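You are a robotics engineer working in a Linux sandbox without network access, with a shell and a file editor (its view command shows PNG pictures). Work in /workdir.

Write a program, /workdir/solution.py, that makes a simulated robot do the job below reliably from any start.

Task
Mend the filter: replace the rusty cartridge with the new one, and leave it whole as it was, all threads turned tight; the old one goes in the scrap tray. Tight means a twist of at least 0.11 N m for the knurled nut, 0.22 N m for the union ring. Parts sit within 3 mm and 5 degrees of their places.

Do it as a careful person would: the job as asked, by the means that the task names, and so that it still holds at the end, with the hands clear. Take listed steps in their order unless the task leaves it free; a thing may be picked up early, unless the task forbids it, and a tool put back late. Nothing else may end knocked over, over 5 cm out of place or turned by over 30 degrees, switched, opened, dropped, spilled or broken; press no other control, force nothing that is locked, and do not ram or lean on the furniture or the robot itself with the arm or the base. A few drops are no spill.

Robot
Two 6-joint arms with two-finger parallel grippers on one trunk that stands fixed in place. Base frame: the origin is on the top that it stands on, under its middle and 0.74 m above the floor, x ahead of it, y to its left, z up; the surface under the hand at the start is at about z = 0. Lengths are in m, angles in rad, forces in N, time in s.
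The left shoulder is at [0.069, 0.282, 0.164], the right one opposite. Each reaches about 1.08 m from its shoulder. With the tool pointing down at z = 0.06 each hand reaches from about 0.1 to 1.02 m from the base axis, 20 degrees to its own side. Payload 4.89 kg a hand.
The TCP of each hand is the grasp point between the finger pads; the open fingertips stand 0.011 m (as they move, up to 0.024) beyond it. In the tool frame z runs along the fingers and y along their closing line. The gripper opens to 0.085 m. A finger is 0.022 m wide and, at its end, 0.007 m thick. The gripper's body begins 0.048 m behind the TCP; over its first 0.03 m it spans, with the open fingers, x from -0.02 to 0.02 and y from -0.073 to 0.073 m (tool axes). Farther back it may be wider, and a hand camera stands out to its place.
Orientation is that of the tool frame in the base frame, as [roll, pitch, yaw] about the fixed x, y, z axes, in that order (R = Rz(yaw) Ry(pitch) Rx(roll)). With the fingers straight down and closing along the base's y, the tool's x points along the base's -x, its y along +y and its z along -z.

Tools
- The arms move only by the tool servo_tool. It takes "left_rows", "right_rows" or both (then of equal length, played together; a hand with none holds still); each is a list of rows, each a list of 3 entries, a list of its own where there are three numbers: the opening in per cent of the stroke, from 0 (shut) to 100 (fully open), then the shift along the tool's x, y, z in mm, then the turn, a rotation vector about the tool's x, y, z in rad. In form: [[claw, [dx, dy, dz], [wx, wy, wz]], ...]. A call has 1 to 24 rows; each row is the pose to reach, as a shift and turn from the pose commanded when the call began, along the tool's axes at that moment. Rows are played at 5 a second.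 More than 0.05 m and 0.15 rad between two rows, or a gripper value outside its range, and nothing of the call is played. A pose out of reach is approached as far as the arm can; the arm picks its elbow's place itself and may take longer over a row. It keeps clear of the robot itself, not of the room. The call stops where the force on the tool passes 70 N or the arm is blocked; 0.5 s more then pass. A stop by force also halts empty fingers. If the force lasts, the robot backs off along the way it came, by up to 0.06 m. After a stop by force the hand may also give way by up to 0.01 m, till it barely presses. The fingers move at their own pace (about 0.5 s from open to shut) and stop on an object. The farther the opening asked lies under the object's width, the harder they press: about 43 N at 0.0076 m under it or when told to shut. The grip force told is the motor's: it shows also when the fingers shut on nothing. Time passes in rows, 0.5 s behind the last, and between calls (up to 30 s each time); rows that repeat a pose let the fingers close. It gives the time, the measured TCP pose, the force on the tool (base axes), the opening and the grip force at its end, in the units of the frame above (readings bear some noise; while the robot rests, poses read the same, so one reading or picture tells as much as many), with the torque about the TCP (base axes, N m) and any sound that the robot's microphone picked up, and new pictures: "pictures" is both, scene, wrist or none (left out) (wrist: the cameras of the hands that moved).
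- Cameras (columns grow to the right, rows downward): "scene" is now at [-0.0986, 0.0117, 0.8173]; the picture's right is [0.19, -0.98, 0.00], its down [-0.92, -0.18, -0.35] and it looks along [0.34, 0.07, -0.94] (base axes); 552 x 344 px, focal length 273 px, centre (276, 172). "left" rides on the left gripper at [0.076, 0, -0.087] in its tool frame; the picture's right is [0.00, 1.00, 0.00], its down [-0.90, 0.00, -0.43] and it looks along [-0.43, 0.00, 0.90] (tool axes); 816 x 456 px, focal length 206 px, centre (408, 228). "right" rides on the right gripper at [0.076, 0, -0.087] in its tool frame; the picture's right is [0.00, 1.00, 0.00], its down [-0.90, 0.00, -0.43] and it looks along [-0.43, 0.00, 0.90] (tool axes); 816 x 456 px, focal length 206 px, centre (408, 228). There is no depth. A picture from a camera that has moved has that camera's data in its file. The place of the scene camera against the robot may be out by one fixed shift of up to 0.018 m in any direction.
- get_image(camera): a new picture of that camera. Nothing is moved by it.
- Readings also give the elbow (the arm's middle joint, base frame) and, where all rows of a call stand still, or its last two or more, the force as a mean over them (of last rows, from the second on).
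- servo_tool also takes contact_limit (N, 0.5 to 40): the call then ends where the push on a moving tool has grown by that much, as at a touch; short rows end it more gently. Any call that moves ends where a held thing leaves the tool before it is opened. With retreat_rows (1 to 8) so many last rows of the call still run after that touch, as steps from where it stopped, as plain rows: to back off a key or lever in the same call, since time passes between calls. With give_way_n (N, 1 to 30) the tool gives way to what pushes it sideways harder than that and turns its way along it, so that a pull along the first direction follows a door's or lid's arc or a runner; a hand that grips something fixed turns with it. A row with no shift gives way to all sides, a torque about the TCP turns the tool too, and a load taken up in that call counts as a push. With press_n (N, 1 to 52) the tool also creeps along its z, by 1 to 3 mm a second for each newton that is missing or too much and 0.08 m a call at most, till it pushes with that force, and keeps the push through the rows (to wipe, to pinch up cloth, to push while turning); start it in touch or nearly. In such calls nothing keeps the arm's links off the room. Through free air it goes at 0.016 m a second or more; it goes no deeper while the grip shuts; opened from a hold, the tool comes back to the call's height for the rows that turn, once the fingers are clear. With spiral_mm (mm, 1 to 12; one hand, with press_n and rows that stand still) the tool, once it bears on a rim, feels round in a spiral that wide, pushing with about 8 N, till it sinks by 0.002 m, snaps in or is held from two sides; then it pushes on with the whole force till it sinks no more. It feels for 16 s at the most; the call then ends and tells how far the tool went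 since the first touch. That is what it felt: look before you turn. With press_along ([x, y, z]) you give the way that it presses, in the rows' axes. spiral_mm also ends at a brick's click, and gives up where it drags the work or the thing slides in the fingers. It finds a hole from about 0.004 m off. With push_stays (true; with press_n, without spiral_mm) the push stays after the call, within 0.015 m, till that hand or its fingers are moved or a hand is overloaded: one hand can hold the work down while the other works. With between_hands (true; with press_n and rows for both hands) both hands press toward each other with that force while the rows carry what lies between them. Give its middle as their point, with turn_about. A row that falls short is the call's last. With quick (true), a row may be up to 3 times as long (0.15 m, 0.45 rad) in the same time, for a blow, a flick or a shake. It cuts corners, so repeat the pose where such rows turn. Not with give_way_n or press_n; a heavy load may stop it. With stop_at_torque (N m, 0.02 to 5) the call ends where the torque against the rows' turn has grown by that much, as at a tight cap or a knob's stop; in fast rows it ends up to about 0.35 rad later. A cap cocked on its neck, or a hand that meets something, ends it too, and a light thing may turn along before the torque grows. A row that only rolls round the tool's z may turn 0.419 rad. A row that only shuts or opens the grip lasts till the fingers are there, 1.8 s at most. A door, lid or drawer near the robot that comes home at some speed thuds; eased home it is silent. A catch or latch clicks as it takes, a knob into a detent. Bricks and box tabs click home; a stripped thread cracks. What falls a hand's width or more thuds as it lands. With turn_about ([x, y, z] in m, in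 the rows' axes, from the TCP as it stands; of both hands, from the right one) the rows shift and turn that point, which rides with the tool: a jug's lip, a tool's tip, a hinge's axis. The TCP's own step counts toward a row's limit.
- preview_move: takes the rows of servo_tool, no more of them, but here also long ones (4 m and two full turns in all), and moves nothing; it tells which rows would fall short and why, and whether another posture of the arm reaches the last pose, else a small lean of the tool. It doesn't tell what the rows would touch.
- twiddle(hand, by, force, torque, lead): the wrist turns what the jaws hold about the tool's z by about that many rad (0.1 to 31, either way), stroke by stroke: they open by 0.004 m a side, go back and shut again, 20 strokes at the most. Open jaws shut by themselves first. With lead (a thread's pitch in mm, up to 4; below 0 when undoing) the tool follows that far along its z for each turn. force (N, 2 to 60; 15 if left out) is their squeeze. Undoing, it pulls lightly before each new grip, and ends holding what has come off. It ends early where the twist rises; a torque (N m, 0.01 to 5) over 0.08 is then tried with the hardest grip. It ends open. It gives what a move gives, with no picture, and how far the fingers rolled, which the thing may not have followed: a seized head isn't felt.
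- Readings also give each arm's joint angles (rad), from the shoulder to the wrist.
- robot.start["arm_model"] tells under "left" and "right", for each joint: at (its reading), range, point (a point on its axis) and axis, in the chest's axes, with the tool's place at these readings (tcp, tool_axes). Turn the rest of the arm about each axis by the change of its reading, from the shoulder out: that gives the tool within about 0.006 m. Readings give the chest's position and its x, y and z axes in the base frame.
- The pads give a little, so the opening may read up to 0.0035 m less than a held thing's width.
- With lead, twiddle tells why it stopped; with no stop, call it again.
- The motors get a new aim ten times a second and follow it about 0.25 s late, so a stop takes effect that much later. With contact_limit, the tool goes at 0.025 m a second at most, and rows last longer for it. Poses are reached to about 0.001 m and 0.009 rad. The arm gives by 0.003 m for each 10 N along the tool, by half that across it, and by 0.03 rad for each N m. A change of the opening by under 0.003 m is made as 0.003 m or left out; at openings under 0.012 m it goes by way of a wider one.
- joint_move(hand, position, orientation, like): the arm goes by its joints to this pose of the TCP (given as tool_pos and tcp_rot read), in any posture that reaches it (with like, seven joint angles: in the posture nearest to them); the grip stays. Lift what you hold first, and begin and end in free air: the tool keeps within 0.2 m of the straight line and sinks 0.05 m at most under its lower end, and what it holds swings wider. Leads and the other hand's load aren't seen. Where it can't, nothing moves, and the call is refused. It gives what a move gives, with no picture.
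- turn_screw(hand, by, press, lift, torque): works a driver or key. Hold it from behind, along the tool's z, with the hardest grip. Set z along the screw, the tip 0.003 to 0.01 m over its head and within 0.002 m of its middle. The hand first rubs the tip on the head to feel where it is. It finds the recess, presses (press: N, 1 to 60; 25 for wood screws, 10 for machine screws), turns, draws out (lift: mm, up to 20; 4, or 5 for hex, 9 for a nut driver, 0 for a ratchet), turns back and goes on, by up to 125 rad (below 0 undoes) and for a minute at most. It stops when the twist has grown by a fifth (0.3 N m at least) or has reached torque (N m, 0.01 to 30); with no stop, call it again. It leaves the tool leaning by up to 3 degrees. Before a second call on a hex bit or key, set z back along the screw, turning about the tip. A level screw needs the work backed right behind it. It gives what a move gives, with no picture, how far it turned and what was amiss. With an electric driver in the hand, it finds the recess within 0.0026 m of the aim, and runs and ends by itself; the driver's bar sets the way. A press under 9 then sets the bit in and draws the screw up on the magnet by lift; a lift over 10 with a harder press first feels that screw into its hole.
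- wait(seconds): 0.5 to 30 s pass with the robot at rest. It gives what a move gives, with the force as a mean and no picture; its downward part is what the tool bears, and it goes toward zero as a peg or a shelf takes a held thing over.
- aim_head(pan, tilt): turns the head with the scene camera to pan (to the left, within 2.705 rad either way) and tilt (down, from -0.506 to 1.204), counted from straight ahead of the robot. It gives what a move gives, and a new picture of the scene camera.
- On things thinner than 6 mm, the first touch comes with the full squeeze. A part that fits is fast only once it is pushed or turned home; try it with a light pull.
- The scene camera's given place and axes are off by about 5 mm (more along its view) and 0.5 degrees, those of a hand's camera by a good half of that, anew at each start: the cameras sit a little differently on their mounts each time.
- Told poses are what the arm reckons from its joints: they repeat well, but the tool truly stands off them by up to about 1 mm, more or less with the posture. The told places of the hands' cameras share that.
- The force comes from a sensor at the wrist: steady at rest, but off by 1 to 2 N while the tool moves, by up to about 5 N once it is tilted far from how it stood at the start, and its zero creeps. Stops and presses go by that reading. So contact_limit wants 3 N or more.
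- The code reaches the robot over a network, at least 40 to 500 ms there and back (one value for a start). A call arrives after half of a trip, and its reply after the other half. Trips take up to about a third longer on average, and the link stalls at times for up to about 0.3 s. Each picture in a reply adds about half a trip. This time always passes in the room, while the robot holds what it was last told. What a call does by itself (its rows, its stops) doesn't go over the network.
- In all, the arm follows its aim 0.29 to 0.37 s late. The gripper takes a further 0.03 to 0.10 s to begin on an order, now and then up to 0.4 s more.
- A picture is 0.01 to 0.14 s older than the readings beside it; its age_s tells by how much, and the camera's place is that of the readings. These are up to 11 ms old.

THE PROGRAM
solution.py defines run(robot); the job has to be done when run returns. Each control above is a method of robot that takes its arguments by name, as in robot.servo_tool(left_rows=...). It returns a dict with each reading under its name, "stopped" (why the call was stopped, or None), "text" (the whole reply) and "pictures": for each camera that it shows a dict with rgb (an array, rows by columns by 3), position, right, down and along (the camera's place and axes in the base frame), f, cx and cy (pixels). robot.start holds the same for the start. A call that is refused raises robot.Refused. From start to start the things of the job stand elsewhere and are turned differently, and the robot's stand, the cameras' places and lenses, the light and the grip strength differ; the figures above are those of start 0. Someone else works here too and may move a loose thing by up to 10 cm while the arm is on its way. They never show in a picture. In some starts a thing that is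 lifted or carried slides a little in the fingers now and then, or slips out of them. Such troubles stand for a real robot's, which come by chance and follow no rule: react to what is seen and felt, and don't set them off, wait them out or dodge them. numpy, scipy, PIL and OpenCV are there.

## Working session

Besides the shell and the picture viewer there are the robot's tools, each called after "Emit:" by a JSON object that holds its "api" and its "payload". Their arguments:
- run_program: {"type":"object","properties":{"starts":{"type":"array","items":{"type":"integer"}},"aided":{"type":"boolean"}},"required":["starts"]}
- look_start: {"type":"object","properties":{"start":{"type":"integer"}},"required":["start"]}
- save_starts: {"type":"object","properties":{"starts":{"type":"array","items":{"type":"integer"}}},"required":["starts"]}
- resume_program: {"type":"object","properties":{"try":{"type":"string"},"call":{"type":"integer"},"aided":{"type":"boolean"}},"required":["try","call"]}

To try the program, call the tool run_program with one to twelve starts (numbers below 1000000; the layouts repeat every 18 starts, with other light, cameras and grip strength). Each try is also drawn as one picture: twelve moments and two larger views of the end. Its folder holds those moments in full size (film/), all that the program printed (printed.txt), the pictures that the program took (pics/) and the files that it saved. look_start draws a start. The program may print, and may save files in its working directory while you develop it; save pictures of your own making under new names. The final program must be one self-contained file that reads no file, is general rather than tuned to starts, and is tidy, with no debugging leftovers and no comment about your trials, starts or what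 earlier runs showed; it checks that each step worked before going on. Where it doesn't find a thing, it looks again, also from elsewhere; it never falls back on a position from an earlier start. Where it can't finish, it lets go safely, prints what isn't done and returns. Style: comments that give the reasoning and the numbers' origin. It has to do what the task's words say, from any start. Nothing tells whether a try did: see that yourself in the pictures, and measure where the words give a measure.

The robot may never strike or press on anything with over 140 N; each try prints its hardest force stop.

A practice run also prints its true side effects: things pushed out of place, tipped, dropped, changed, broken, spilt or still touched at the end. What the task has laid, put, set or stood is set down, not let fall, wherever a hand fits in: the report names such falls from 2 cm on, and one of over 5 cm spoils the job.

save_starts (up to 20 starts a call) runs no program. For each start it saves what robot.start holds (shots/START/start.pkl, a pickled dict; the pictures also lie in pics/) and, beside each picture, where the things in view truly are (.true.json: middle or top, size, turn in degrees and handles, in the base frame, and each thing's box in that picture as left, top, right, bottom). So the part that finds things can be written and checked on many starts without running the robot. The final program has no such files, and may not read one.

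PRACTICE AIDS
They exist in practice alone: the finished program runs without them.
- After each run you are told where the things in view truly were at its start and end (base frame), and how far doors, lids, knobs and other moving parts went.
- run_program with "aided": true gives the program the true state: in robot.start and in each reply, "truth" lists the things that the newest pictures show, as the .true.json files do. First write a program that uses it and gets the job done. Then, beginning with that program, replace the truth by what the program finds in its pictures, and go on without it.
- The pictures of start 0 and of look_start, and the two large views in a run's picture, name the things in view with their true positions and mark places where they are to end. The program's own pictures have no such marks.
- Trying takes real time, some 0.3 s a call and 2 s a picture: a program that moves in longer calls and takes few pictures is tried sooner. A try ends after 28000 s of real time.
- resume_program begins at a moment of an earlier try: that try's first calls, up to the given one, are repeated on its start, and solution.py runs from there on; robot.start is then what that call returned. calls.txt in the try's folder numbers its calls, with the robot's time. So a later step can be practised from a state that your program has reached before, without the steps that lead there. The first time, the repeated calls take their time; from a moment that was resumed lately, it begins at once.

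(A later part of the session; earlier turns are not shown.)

```bash
cd /workdir && ls -la . dev && cat dev/build.sh && cat dev/p_head.py dev/p_motion.py dev/p_room.py
```

```text
.:
total 7472
drwxr-xr-x  7 agent agent    4096 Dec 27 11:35 .
drwxr-xr-x 22 root  root     4096 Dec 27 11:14 ..
drwxr-xr-x  2 agent agent    4096 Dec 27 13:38 dev
-rw-r--r--  1 agent agent 2428963 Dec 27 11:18 m0.png
-rw-r--r--  1 agent agent 2600120 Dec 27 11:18 m1.png
drwxr-xr-x  2 agent agent    4096 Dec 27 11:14 pics
drwxr-xr-x 28 agent agent    4096 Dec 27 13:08 runs
drwxr-xr-x 20 agent agent    4096 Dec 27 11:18 shots
-rw-r--r--  1 agent agent   62419 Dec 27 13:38 solution.py
drwxr-xr-x  3 agent agent    4096 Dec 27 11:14 start0
-rw-r--r--  1 agent agent  696603 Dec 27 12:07 v1.png
-rw-r--r--  1 agent agent 1816860 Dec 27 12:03 v2.png

dev:
total 184
drwxr-xr-x 2 agent agent  4096 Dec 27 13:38 .
drwxr-xr-x 7 agent agent  4096 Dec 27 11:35 ..
-rw-r--r-- 1 agent agent 11838 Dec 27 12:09 a1.py
-rw-r--r-- 1 agent agent  4217 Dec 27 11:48 base.py
-rwxr-xr-x 1 agent agent   294 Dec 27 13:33 build.sh
-rw-r--r-- 1 agent agent  1308 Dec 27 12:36 c1.py
-rw-r--r-- 1 agent agent  2034 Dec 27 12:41 c2.py
-rw-r--r-- 1 agent agent   928 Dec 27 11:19 e1.py
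-rw-r--r-- 1 agent agent  1650 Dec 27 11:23 e2.py
-rw-r--r-- 1 agent agent   686 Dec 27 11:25 e3.py
-rw-r--r-- 1 agent agent  1195 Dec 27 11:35 e4.py
-rw-r--r-- 1 agent agent  2441 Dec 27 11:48 e5.py
-rw-r--r-- 1 agent agent  1256 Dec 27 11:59 e6.py
-rw-r--r-- 1 agent agent  1359 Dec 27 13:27 lib.py
-rw-r--r-- 1 agent agent  1470 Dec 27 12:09 mock.py
-rw-r--r-- 1 agent agent   829 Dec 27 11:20 mont.py
-rw-r--r-- 1 agent agent  5533 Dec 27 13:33 old_motion.py
-rw-r--r-- 1 agent agent  4388 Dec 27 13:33 old_room.py
-rw-r--r-- 1 agent agent  4059 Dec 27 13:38 p_head.py
-rw-r--r-- 1 agent agent 35622 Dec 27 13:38 p_job.py
-rw-r--r-- 1 agent agent  4815 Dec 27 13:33 p_motion.py
-rw-r--r-- 1 agent agent  4838 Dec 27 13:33 p_room.py
-rw-r--r-- 1 agent agent 13084 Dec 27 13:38 p_see.py
-rw-r--r-- 1 agent agent   825 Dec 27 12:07 t1.py
-rw-r--r-- 1 agent agent   628 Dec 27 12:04 util.py
-rw-r--r-- 1 agent agent  1585 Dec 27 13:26 v1.py
-rw-r--r-- 1 agent agent   982 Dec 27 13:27 v2.py
-rw-r--r-- 1 agent agent  1308 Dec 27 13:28 v3.py
#!/bin/sh
cd /workdir; cat dev/p_head.py > solution.py; echo >> solution.py; cat dev/p_motion.py dev/p_room.py dev/p_see.py dev/p_job.py >> solution.py
for x in "$@"; do cat dev/$x.py >> solution.py; done
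python -c "import ast;ast.parse(open('/workdir/solution.py').read())"; wc -l solution.py
"""Replace the cartridge of the shower filter.

The filter is screwed to the table, so the right hand does all the work and the left arm is only
folded away. The parts come off as the leaflet shows them: union ring, bowl, knurled nut, end disc,
cartridge. They go back in reverse. Everything is located with the right hand's camera, by fitting
the known shapes of the parts to the pictures. Lengths are in m, angles in rad, forces in N.
"""
from collections import namedtuple

import cv2
import numpy as np
from scipy.optimize import least_squares
from scipy.spatial.transform import Rotation

UP = np.array([0.0, 0.0, 1.0])
TURN = 2 * np.pi

# The robot, from its arm model. The last joint turns 3.05 rad either way; a little is kept spare.
STROKE = 0.085
RIGHT_BASE, LEFT_BASE = np.array([0.06, -0.42]), np.array([0.06, 0.42])
SHOULDER_Z, WRIST_BACK, WRIST_ASIDE, ROLL_RANGE = 0.164, 0.242, 0.1333, 2.85

# The part of the table that is searched, and the sizes of the things on it.
TABLE_MIDDLE, TABLE_REACH = (0.29, 0.02), (0.33, 0.46)
LEAFLET_WIDTH, LEAFLET_DEPTH, LEAFLET_HEIGHT, LEAFLET_LEAN = 0.42, 0.195, 0.265, np.radians(24)
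TRAY_HALF, TRAY_RIM, TRAY_FLOOR = (0.065, 0.055), 0.025, 0.004
ROD_TOP = 0.165

# A cylinder as the camera sees it.
Shape = namedtuple('Shape', 'colour radius height')
RING_SHAPE = Shape('blue', 0.0294, 0.018)
# On the filter the nut's side mirrors the blue disc, so there only its top face is used.
NUT_FACE = Shape('warm', 0.0113, 0.0)

# shape: what is looked for, level with the part's foot; width: between the shut fingers;
# seat: height of the foot on the filter; grip: height of the TCP over the foot. The fingertips
# reach 0.024 beyond the TCP, so the nut and the disc are held with the tips 0.002 over their foot.
# The clear bowl is found by the union ring, which rides on its flange and comes off with it.
Part = namedtuple('Part', 'name shape width height seat grip')
BOWL = Part('bowl', RING_SHAPE, 0.044, 0.112, 0.066, 0.094)
NUT = Part('knurled nut', Shape('warm', 0.0113, 0.012), 0.0225, 0.012, 0.155, 0.026)
DISC = Part('end disc', Shape('blue', 0.017, 0.009), 0.033, 0.009, 0.146, 0.0255)
OLD = Part('rusty cartridge', Shape('warm', 0.015, 0.075), 0.0297, 0.075, 0.071, 0.074)
NEW = OLD._replace(name='new cartridge', shape=OLD.shape._replace(colour='white'))
RING_Z, RING_HANGS = 0.065, 0.010

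# Both threads are right-handed and come free after the same travel.
# point: the point in the tool frame that is kept on the filter's axis, at height z when tight;
# yaws: the range for the hand, counted from the arm's first joint; sweep: the longest stroke;
# pace, slow, nudge: the turn per row when running, near the seat and when tightening;
# twist: what the task asks. The bowl is in the way of a hand from above, so the ring is taken
# from the arm's own side, steeply enough for camera and fingers to pass over the ports.
Thread = namedtuple('Thread', 'name width pitch z tilt point yaws sweep pace slow nudge twist')
NUT_THREAD = Thread('knurled nut', 0.0225, 0.001, 0.161, 0.0, (0, 0, 0.020), (-ROLL_RANGE, ROLL_RANGE),
                    2 * ROLL_RANGE, 0.41, 0.11, 0.06, 0.11)
RING_THREAD = Thread('union ring', 0.0587, 0.002, 0.067, np.radians(50), (-0.003, 0, 0.010), (-0.5, 1.6),
                     1.25, 0.13, 0.07, 0.04, 0.22)
THREADS = {NUT: NUT_THREAD, BOWL: RING_THREAD}
TRAVEL = 0.006

# Openings, counted from a part's width. The fingers press hardest from 0.0076 under it.
WIDE, AJAR, SHUT = 0.022, 0.014, -0.010
# From this far above its grip the hand clears any of the parts.
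HOVER = 0.06
# Where the hand looks at the table from, as (x, y, yaw), with the fingers above the leaflet's top.
LOOKOUTS = [(0.24, -0.08, 0.0), (0.24, 0.14, 0.0), (0.16, 0.1, np.pi), (0.16, -0.15, np.pi),
            (0.4, -0.2, 0.0), (0.36, 0.0, np.pi / 2), (0.24, 0.22, np.pi / 2), (0.45, 0.2, np.pi)]
LOOKOUT_Z = 0.34


class Setback(Exception):
    """A step went wrong in a way that a fresh look and another attempt may put right."""


class Stuck(Exception):
    """The job can't be finished."""

# ---------------------------------------------------------------- moving a hand

def heading(angle):
    return np.array([np.cos(angle), np.sin(angle), 0.0])


def attitude(yaw, tilt=0.0):
    """Tool axes, fingers down. At yaw 0 the camera is on the -x side and looks toward +x;
    a tilt leans the fingertips the way the camera looks."""
    turn = Rotation.from_euler('z', yaw).as_matrix()
    return turn @ np.diag([-1.0, 1.0, -1.0]) @ Rotation.from_euler('y', -tilt).as_matrix()


def wrap(angle):
    return (angle + np.pi) % TURN - np.pi


Pose = namedtuple('Pose', 'place yaw tilt gap')


def between(start, end, step=0.04, turn=0.14):
    """Poses on the straight line from start to end, all with the end's opening."""
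    angle = np.hypot(end.yaw - start.yaw, end.tilt - start.tilt)
    count = int(np.ceil(max(np.linalg.norm(end.place - start.place) / step, angle / turn, 1) - 1e-9))
    return [Pose(*(a + s * (b - a) for a, b in zip(start[:3], end[:3])), end.gap)
            for s in np.arange(1, count + 1) / count]


class Hand:
    """One arm. Rows count from the commanded pose, which is never told, so it is reckoned here:
    pose is what was asked for, aim and axes are where the command is believed to lie."""

    def __init__(self, robot, name):
        self.robot, self.name = robot, name
        self.read(robot.start)
        self.aim, self.axes = self.pos, self.rot
        self.pose = Pose(self.pos, self.felt_yaw(), 0.0, min(self.width, STROKE))

    def read(self, reply):
        def get(key):
            return reply.get(f'{self.name}_{key}')
        self.pos = np.array(get('tool_pos'))
        self.rot = Rotation.from_euler('xyz', get('tcp_rot')).as_matrix()
        self.force = np.array(get('mean force') or get('contact_force'))
        self.torque = np.array(get('ft_torque'))
        self.width, self.joints = get('grip_width'), get('joint angles')

    def felt_yaw(self, near=None):
        """The measured yaw. With the fingers down, the first and last joints tell its whole turns."""
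        if near is None:
            near = (self.joints[0] - self.joints[6]) * (1 if self.name == 'right' else -1)
        return near + wrap(np.arctan2(-self.rot[0, 1], self.rot[1, 1]) - near)

    def play(self, poses, loaded=False, **options):
        """Go through the poses; returns why the robot stopped early, or None.
        loaded: the hand is bound to something fixed, so its readings are off the command."""
        for first in range(0, len(poses), 24):
            part = poses[first:first + 24]
            # Pure rolls may be longer than other turns, and may add up to more than half a turn.
            rolls = all(p.tilt == 0 for p in [self.pose] + part) and abs(part[-1].yaw - self.pose.yaw) > 0.1
            turns = [np.array([0, 0, self.pose.yaw - p.yaw]) if rolls
                     else Rotation.from_matrix(self.axes.T @ attitude(p.yaw, p.tilt)).as_rotvec() for p in part]
            rows = [[float(np.clip(100 * p.gap / STROKE, 0, 100)), (1000 * (p.place - self.aim) @ self.axes).tolist(),
                     turn.tolist()] for p, turn in zip(part, turns)]
            reply = self.robot.servo_tool(**{f'{self.name}_rows': rows}, **options)
            self.read(reply)
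            turned = part[-1][1:3] != self.pose[1:3]
            self.pose, self.aim = part[-1], part[-1].place
            self.axes = self.axes @ Rotation.from_rotvec(turns[-1]).as_matrix()
            if reply['stopped'] or 'press_n' in options:
                # The command now lies about where the tool has got to.
                self.pose, self.aim = self.pose._replace(place=self.pos), self.pos
                if turned:
                    tilt = np.arctan2(-self.rot[2, 0], -self.rot[2, 2])
                    tilt = part[-1].tilt if abs(tilt - part[-1].tilt) < 0.06 else tilt
                    yaw = self.felt_yaw(part[len(part) // 2].yaw if tilt else None)
                    self.pose, self.axes = self.pose._replace(yaw=yaw, tilt=tilt), self.rot
                return reply['stopped']
            if not loaded:
                # In free air the readings scatter round the command by up to 1 mm and 0.009 rad.
                # Half of the difference is believed, and all of one that is clearly more.
                shift, turn = self.pos - self.aim, Rotation.from_matrix(self.axes.T @ self.rot).as_rotvec()
                self.aim = self.aim + shift * (1.0 if np.linalg.norm(shift) > 0.002 else 0.5)
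                turn *= 1.0 if np.linalg.norm(turn) > 0.012 else 0.3
                self.axes = self.axes @ Rotation.from_rotvec(turn).as_matrix()
        return None

    def twist(self, axis):
        """The torque on the hand about a vertical axis, against a clockwise turn."""
        return self.torque[2] + np.cross(self.pos - axis, self.force)[2]


# ---------------------------------------------------------------- room for the arm
# A solid is a function that gives the distance of points from it, negative inside.

def outside(*gaps):
    """Distance from a convex solid, given how far a point lies beyond each of its faces."""
    gaps = np.array(gaps)
    return np.linalg.norm(np.maximum(gaps, 0), axis=0) + np.minimum(gaps.max(axis=0), 0)


def post(xy, radius, top):
    return lambda p: outside(np.hypot(p[:, 0] - xy[0], p[:, 1] - xy[1]) - radius, p[:, 2] - top)


def block(xy, yaw, half, top, hollow=False):
    def distance(p):
        d = p - [xy[0], xy[1], 0]
        sides = np.abs(d @ heading(yaw)) - half[0], np.abs(d @ heading(yaw + np.pi / 2)) - half[1]
        if hollow:
            sides = (np.abs(np.maximum(*sides) + 0.002) - 0.002,)
        return outside(*sides, p[:, 2] - top)
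    return distance


def bar(a, b, radius):
    """A cylinder with flat ends from a to b."""
    length = np.linalg.norm(b - a)
    way = (b - a) / length

    def distance(p):
        along = (p - a) @ way
        return outside(np.linalg.norm(p - a - along[:, None] * way, axis=1) - radius, -along, along - length)
    return distance


def easel(x, y, facing):
    """The leaflet: a board that leans back from its foot edge, and its prop."""
    def distance(p):
        d = p - [x, y, 0]
        behind = -d @ heading(facing)
        return outside(np.abs(d @ heading(facing + np.pi / 2)) - LEAFLET_WIDTH / 2,
                       p[:, 2] * np.sin(LEAFLET_LEAN) - behind * np.cos(LEAFLET_LEAN),
                       behind - LEAFLET_DEPTH, p[:, 2] - LEAFLET_HEIGHT)
    return distance


def shoulder(base, inward):
    """Pedestal, shoulder housing and upper arm of an arm whose shoulder points along inward."""
    hub = np.array([*base, SHOULDER_Z])
    arm = hub + 0.138 * heading(inward)
    return [post(base, 0.078, 0.23), bar(hub, hub + 0.205 * heading(inward), 0.062), bar(arm, arm + 0.45 * UP, 0.056)]


# The trunk, triangulated from the hand camera: foot, bracket and camera mast.
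TRUNK = [post((0, 0), 0.062, 0.04), block((-0.04, 0), 0, (0.12, 0.028), 0.107),
         bar(np.array([0.0, 0, 0.1]), np.array([-0.135, 0, 0.8]), 0.022)]


def tip_length(gap):
    """How far the fingertips reach beyond the TCP (felt on the table at five openings)."""
    return float(np.interp(gap, [0.0, 0.023, 0.038, 0.06, 0.085], [0.0243, 0.0241, 0.0228, 0.0191, 0.011]))


def gripper_balls(gap):
    """The gripper as balls (x, y, z, radius) in the tool frame."""
    tip = tip_length(gap)
    balls = [(0, 0, -0.068, 0.022)] + [(0, 0, z, 0.04) for z in (-0.105, -0.135, -0.17, -0.205)]
    for s in (-1, 1):
        balls += [(x, s * (gap / 2 + 0.004), tip - 0.005, 0.006) for x in (-0.006, 0.006)]
        balls += [(0, s * (gap / 2 + 0.007), tip - 0.022, 0.013), (0, s * (gap / 2 + 0.012), tip - 0.045, 0.018),
                  (0, s * (0.04 + 0.15 * gap), -0.062, 0.022), (0, s * 0.04, -0.09, 0.022)]
    return balls


def swivel(place, axes=attitude(0.0)):
    """The right arm's first joint for a tool pose, and the middle of its wrist."""
    wrist = place - WRIST_BACK * axes[:, 2]
    d = wrist[:2] - RIGHT_BASE
    return np.arctan2(d[1], d[0]) - np.arcsin(min(1.0, WRIST_ASIDE / np.hypot(*d))), wrist


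def clearance(solids, poses, load=()):
    """For each pose, the least distance of the right hand, its wrist and the balls of its load
    from the solids, from the arm's own shoulder and from the ends of its joints' ranges."""
    points, radii, own = [], [], []
    for place, yaw, tilt, gap in poses:
        axes = attitude(yaw, tilt)
        balls = np.array([(0.076, 0, -0.087, 0.02), (0.05, 0, -0.10, 0.02), *gripper_balls(gap), *load])
        hand = place + balls[:, :3] @ axes.T
        first, wrist = swivel(place, axes)
        inward = heading(first + np.pi / 2)
        back = np.cross(inward, axes[:, 2])
        back /= np.linalg.norm(back)
        links = [wrist + s * back for s in (-0.02, 0.04, 0.1)]
        links += [wrist + 0.1 * back - s * inward for s in (-0.02, 0.05, 0.1, 0.14)]
        # The elbow folds no further than brings the wrist within 0.15 m of the shoulder.
        fold = np.linalg.norm(links[2] - [*RIGHT_BASE, SHOULDER_Z] - WRIST_ASIDE * inward) - 0.15
        own.append(min(fold, np.hypot(*(wrist[:2] - RIGHT_BASE)) - WRIST_ASIDE - 0.04,
                       1.0 if abs(first - yaw) < ROLL_RANGE + 0.1 else -1.0,
                       *((solid(hand) - balls[:, 3]).min() for solid in shoulder(RIGHT_BASE, first + np.pi / 2)[:2])))
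        points.append(np.vstack([hand, links]))
        radii.append(np.r_[balls[:, 3], [0.045] * len(links)])
    points, radii = np.vstack(points), np.array(radii)
    return np.min([own] + [(solid(points).reshape(radii.shape) - radii).min(axis=1) for solid in solids], axis=0)
```

```bash
cd /workdir && cat dev/p_see.py
```

```text
# ---------------------------------------------------------------- seeing

def ramp(value, low, high):
    return np.clip((value - low) / (high - low), 0, 1).astype(np.float32)


def shades(rgb):
    """Per pixel, the logs of red/green, of blue/green and of green: shadows change only the last."""
    logs = np.log(cv2.GaussianBlur(rgb.astype(np.float32), (0, 0), 0.8) + 8)
    return np.dstack([logs[..., 0] - logs[..., 1], logs[..., 2] - logs[..., 1], logs[..., 1]])


class Camera:
    """What is learnt about the hand camera: its colour cast and the error of its mount."""

    def __init__(self):
        self.table = None
        self.mount = np.zeros(6)


class View:
    """One picture, with a map from 0 to 1 for each colour that matters.
    blinds: the solids of the right arm, as it stood."""

    def __init__(self, picture, camera, blinds=()):
        self.camera, self.blinds = camera, list(blinds)
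        self.rgb = np.asarray(picture['rgb'])[..., :3].astype(np.float32)
        self.told_eye = np.array(picture['position'], float)
        self.told_axes = np.array([picture[key] for key in ('right', 'down', 'along')], float).T
        self.focal, self.middle = picture['f'], np.array([picture['cx'], picture['cy']]) - 0.5
        shade = shades(self.rgb)
        if camera.table is None:
            # The first view is of the table top, which is mostly bare.
            top = np.mgrid[0.08:0.34:0.004, -0.3:0.25:0.004, 0:1].reshape(3, -1).T
            camera.table = np.median(self.sample(shade, self.project(top)), axis=0)
        red, blue, light = np.moveaxis(shade - camera.table, 2, 0)
        # Against the green table, white has red + blue = 0.13, the blue parts blue - red > 0.4,
        # brass and rust red - blue > 0.6 with little blue, and the tray red = 0.6 with blue = 0.
        plain = ramp(np.abs(red - blue), 0.25, 0.15) * ramp(light, -1.0, -0.7)
        self.maps = {'white': plain * ramp(red + blue, 0.04, 0.1),
                     'table': plain * ramp(red + blue, 0.1, 0.04),
                     'blue': ramp(blue - red, 0.15, 0.4),
                     'warm': ramp(red - blue, 0.2, 0.45) * ramp(blue + 0.2 * red, 0.0, -0.1),
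                     'red': ramp(red, 0.25, 0.45) * ramp(blue + 0.2 * red, -0.1, 0.0)}

    @property
    def eye(self):
        return self.told_eye + self.told_axes @ self.camera.mount[:3]

    def project(self, points):
        axes = self.told_axes @ Rotation.from_rotvec(self.camera.mount[3:]).as_matrix()
        seen = (points - self.eye) @ axes
        return self.middle + self.focal * seen[..., :2] / np.maximum(seen[..., 2:], 1e-3)

    @staticmethod
    def sample(image, pixels):
        """Interpolated values; zero outside the picture."""
        flat = np.clip(pixels, -9, 9999).reshape(-1, 2).astype(np.float32)
        grid = np.resize(flat, (len(flat) // 1000 + 1, 1000, 2))
        values = cv2.remap(image, grid, None, cv2.INTER_LINEAR)
        return values.reshape(-1, *image.shape[2:])[:len(flat)].reshape(pixels.shape[:-1] + image.shape[2:])

    def colour(self, name, pixels):
        return self.sample(self.maps[name], pixels)

    def outline(self, shape, centres, axis):
        """Silhouettes of a cylinder at several centres: points, outward normals, lengths."""
        eye = self.eye - centres
        along = eye @ axis
        front = eye - along[:, None] * axis + 1e-9
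        away = np.linalg.norm(front, axis=1)
        front /= away[:, None]
        # The mantle is seen up to this angle either side. An end that faces the camera shows
        # the rest of its rim, one that doesn't shows that same arc.
        edge = np.arccos(np.minimum(1, shape.radius / away))[:, None]
        arc, side = np.linspace(0, 1, 17), np.linspace(-1, 1, 8)[1:-1]
        angles, levels = [], []
        for end in (1, -1):
            sweep = np.where(end * along[:, None] > shape.height / 2, 2 * np.pi - 2 * edge, -2 * edge)
            angles += [end * edge * np.ones(len(side)), end * (edge + sweep * arc)]
            levels += [end * side, np.full(len(arc), end)]
        angles, levels = np.hstack(angles)[..., None], np.hstack(levels)[:, None]
        rim = np.cos(angles) * front[:, None] + np.sin(angles) * np.cross(axis, front)[:, None]
        points = self.project(centres[:, None] + shape.radius * rim + levels * axis * shape.height / 2)
        tangents = np.roll(points, -1, axis=1) - np.roll(points, 1, axis=1)
        lengths = np.linalg.norm(tangents, axis=2) + 1e-9
        normals = tangents[..., ::-1] * [1, -1] / lengths[..., None]
        outward = np.sum(normals * (points - points.mean(axis=1, keepdims=True)), axis=2)
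        return points, normals * np.sign(outward)[..., None], lengths

    def match(self, shape, centres, axis):
        """The share of each silhouette that has the part's colour inside and another outside."""
        points, normals, lengths = self.outline(shape, centres, axis)
        step = self.colour(shape.colour, points - 2 * normals) - self.colour(shape.colour, points + 3 * normals)
        return np.sum(step * lengths, axis=1) / lengths.sum(axis=1)

    def edges(self, shape, centre, axis):
        """Where the picture has the silhouette, to a fraction of a pixel, and a weight for each point."""
        points, normals, lengths = (a[0] for a in self.outline(shape, centre[None], axis))
        steps = np.arange(-3, 3.01, 0.25)
        across = points[:, None] + steps[:, None] * normals[:, None]
        slope = 0
        for slide in (-1, 0, 1):
            line = across + slide * normals[:, None, ::-1] * [1, -1]
            slope = slope + (self.sample(self.rgb, line + 0.8 * normals[:, None])
                             - self.sample(self.rgb, line - 0.8 * normals[:, None])) / 3
        grey = slope.mean(axis=2)
        strength = np.hypot(grey, 1.5 * np.linalg.norm(slope - grey[..., None], axis=2))
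        strength *= np.exp(-steps ** 2 / 32)
        peak = np.maximum(strength - 0.75 * strength.max(axis=1, keepdims=True), 0) + 1e-9
        peak *= np.abs(steps - steps[strength.argmax(axis=1), None]) < 1.3
        found = points + normals * (peak @ steps / peak.sum(axis=1))[:, None]
        fits = self.colour(shape.colour, found - 2 * normals) - self.colour(shape.colour, found + 3 * normals)
        weights = ramp(fits, 0.3, 0.7) * ramp(strength.max(axis=1), 3, 20) * np.minimum(lengths / 6, 1)
        return found, normals, weights

    def streaks(self, start, end, radius):
        """How much the brightness varies across a lying cylinder: all that shows of clear plastic."""
        side = np.cross(end - start, UP) / np.linalg.norm(end - start)
        lines = np.linspace(start, end, 12)[:, None] + np.linspace(-1.2, 1.2, 25)[:, None] * radius * side
        grey = self.sample(self.rgb, self.project(lines)).mean(axis=2)
        return np.median(np.abs(np.diff(grey, axis=1)).sum(axis=1))

    def sees(self, point, solids):
        """Whether the point is in the picture with none of the solids in front of it."""
        pixel, line = self.project(point), np.linspace(point, self.eye, 80)
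        return bool(np.all((pixel > 8) & (pixel < 2 * self.middle - 8))
                    and all(solid(line).min() > 0 for solid in solids + self.blinds))


def sharpen(views, stack, centre, axis, free=np.eye(3)[:2], calibrate=False):
    """Fit coaxial cylinders, (shape, offset along the axis), to the edges in the views by moving
    them along the free directions. Views from several sides also tell the camera's mount."""
    camera, count = views[0].camera, len(free)
    # The mount is held toward the told one by its stated error: 3 mm, more along the view, and 0.3 degrees.
    unit = np.r_[[0.001] * count, 0.003, 0.003, 0.006, [0.005] * 3]
    for _ in range(3):
        marks = [(view, shape, offset * axis, *view.edges(shape, centre + offset * axis, axis))
                 for view in views for shape, offset in stack]

        def misses(x):
            x = x * unit[:len(x)]
            if calibrate:
                camera.mount = x[count:]
            at = centre + x[:count] @ free
            off = [np.sqrt(weights) * np.sum(normals * (view.outline(shape, at[None] + up, axis)[0][0] - found), axis=1)
                   for view, shape, up, found, normals, weights in marks]
            return np.concatenate(off + [0.05 * x[:count] / 0.001] + [x[count:] / unit[count:len(x)] / 4] * 16)

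        first = np.r_[np.zeros(count), camera.mount / unit[count:]] if calibrate else np.zeros(count)
        best = least_squares(misses, first, loss='cauchy', f_scale=0.5).x
        misses(best)
        centre = centre + 0.001 * best[:count] @ free
    return centre


def grid(middle, reach, step):
    """Rows of all combinations of values within reach of the middle."""
    ranges = [m + s * np.arange(-int(r / s + 1e-6), int(r / s + 1e-6) + 1) for m, r, s in zip(middle, reach, step)]
    return np.array(np.meshgrid(*ranges, indexing='ij')).reshape(len(ranges), -1).T


def seek(views, stack, z, axis, solids, near=TABLE_MIDDLE, reach=TABLE_REACH):
    """The best match for coaxial cylinders with their centre at height z: (score, centre).
    The leaflet shows pictures of all the parts, so a match counts only in plain sight."""
    def scores(centres):
        return np.mean([view.match(shape, centres + offset * axis, axis)
                        for view in views for shape, offset in stack], axis=0)

    lead = stack[0][0]
    step = min(0.003, 0.015 * (views[0].eye[2] - z))
    centres = grid([*near, z], [*reach, 0], [step, step, 1])
    around = np.array([0.7 * lead.radius * heading(a) for a in np.arange(6) * np.pi / 3])
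    tinted = np.max([view.colour(lead.colour, view.project(centres[:, None] + around)).mean(axis=1)
                     for view in views], axis=0)
    centres = centres[tinted > 0.15]
    for solid in solids:
        centres = centres[solid(centres + [0, 0, 0.005]) > 0]
    rough = scores(centres) if len(centres) else np.zeros(0)
    while len(rough) and rough.max() > 0.15:
        centre = centres[rough.argmax()]
        if any(view.sees(centre + [0, 0, lead.height / 2 * axis[2]], solids) for view in views):
            close = grid(centre, [step, step, 0], [step / 3, step / 3, 1])
            fine = scores(close)
            return fine.max(), close[fine.argmax()]
        rough[np.linalg.norm(centres - centre, axis=1) < 0.012] = 0
    return 0.0, None


def seek_border(views, points, normals, inner, outer, middle, reach):
    """The (x, y, yaw) of a thing that has the inner colour just inside its border points and the
    outer one just outside, searched from coarse to fine: (score, pose)."""
    size = np.linalg.norm(points[:, :2], axis=1).max()
    for margin in (0.016, 0.008, 0.004):
        step = 0.7 * margin * np.array([1, 1, 1 / size])
        poses = grid(middle, reach, step)
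        total = np.zeros(len(poses))
        for yaw in np.unique(poses[:, 2]):
            rows = poses[:, 2] == yaw
            turn = Rotation.from_euler('z', yaw).as_matrix()
            at = (poses[rows] * [1, 1, 0])[:, None] + points @ turn.T
            for view in views:
                step_in = (inner(view, view.project(at - margin * normals @ turn.T))
                           * outer(view, view.project(at + margin * normals @ turn.T)))
                total[rows] += step_in.mean(axis=1) / len(views)
        middle, reach = poses[total > 0.97 * total.max() - 1e-9], 2 * step
        middle = middle[np.all(np.abs(middle - poses[total.argmax()]) <= reach, axis=1)].mean(axis=0)
    return total.max(), middle


def seek_leaflet(views):
    """The middle of the leaflet's foot edge and the way that it faces, which is toward the robot."""
    up = np.array([-np.sin(LEAFLET_LEAN), 0, np.cos(LEAFLET_LEAN)])
    across = np.array([0.0, 1.0, 0.0])
    points = [s * across for s in np.linspace(-0.19, 0.19, 12)]
    normals = [(up - [0, 0, up[2]]) / up[0]] * 12
    for side in (-1, 1):
        points += [side * LEAFLET_WIDTH / 2 * across + s * up for s in np.linspace(0.01, 0.1, 5)]
        normals += [side * across] * 5
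    return seek_border(views, np.array(points), np.array(normals), lambda view, at: view.colour('white', at),
                       lambda view, at: view.colour('table', at), [0.35, 0.05, np.pi], [0.2, 0.4, 0.8])


def seek_tray(views, near=TABLE_MIDDLE, reach=TABLE_REACH):
    points, normals = [], []
    for k in range(4):
        out, along = heading(k * np.pi / 2), heading((k + 1) * np.pi / 2)
        half_out, half_along = TRAY_HALF[k % 2], TRAY_HALF[1 - k % 2]
        points += [half_out * out + s * half_along * along + [0, 0, TRAY_RIM] for s in np.linspace(-0.7, 0.7, 5)]
        normals += [out] * 5
    # The tray is so nearly square that a coarse search can't tell its two ways round apart.
    return max((seek_border(views, np.array(points), np.array(normals), lambda view, at: view.colour('red', at),
                            lambda view, at: 1 - view.colour('red', at), [*near, yaw], [*reach, np.pi / 4])
                for yaw in (0, np.pi / 2)), key=lambda found: found[0])
```

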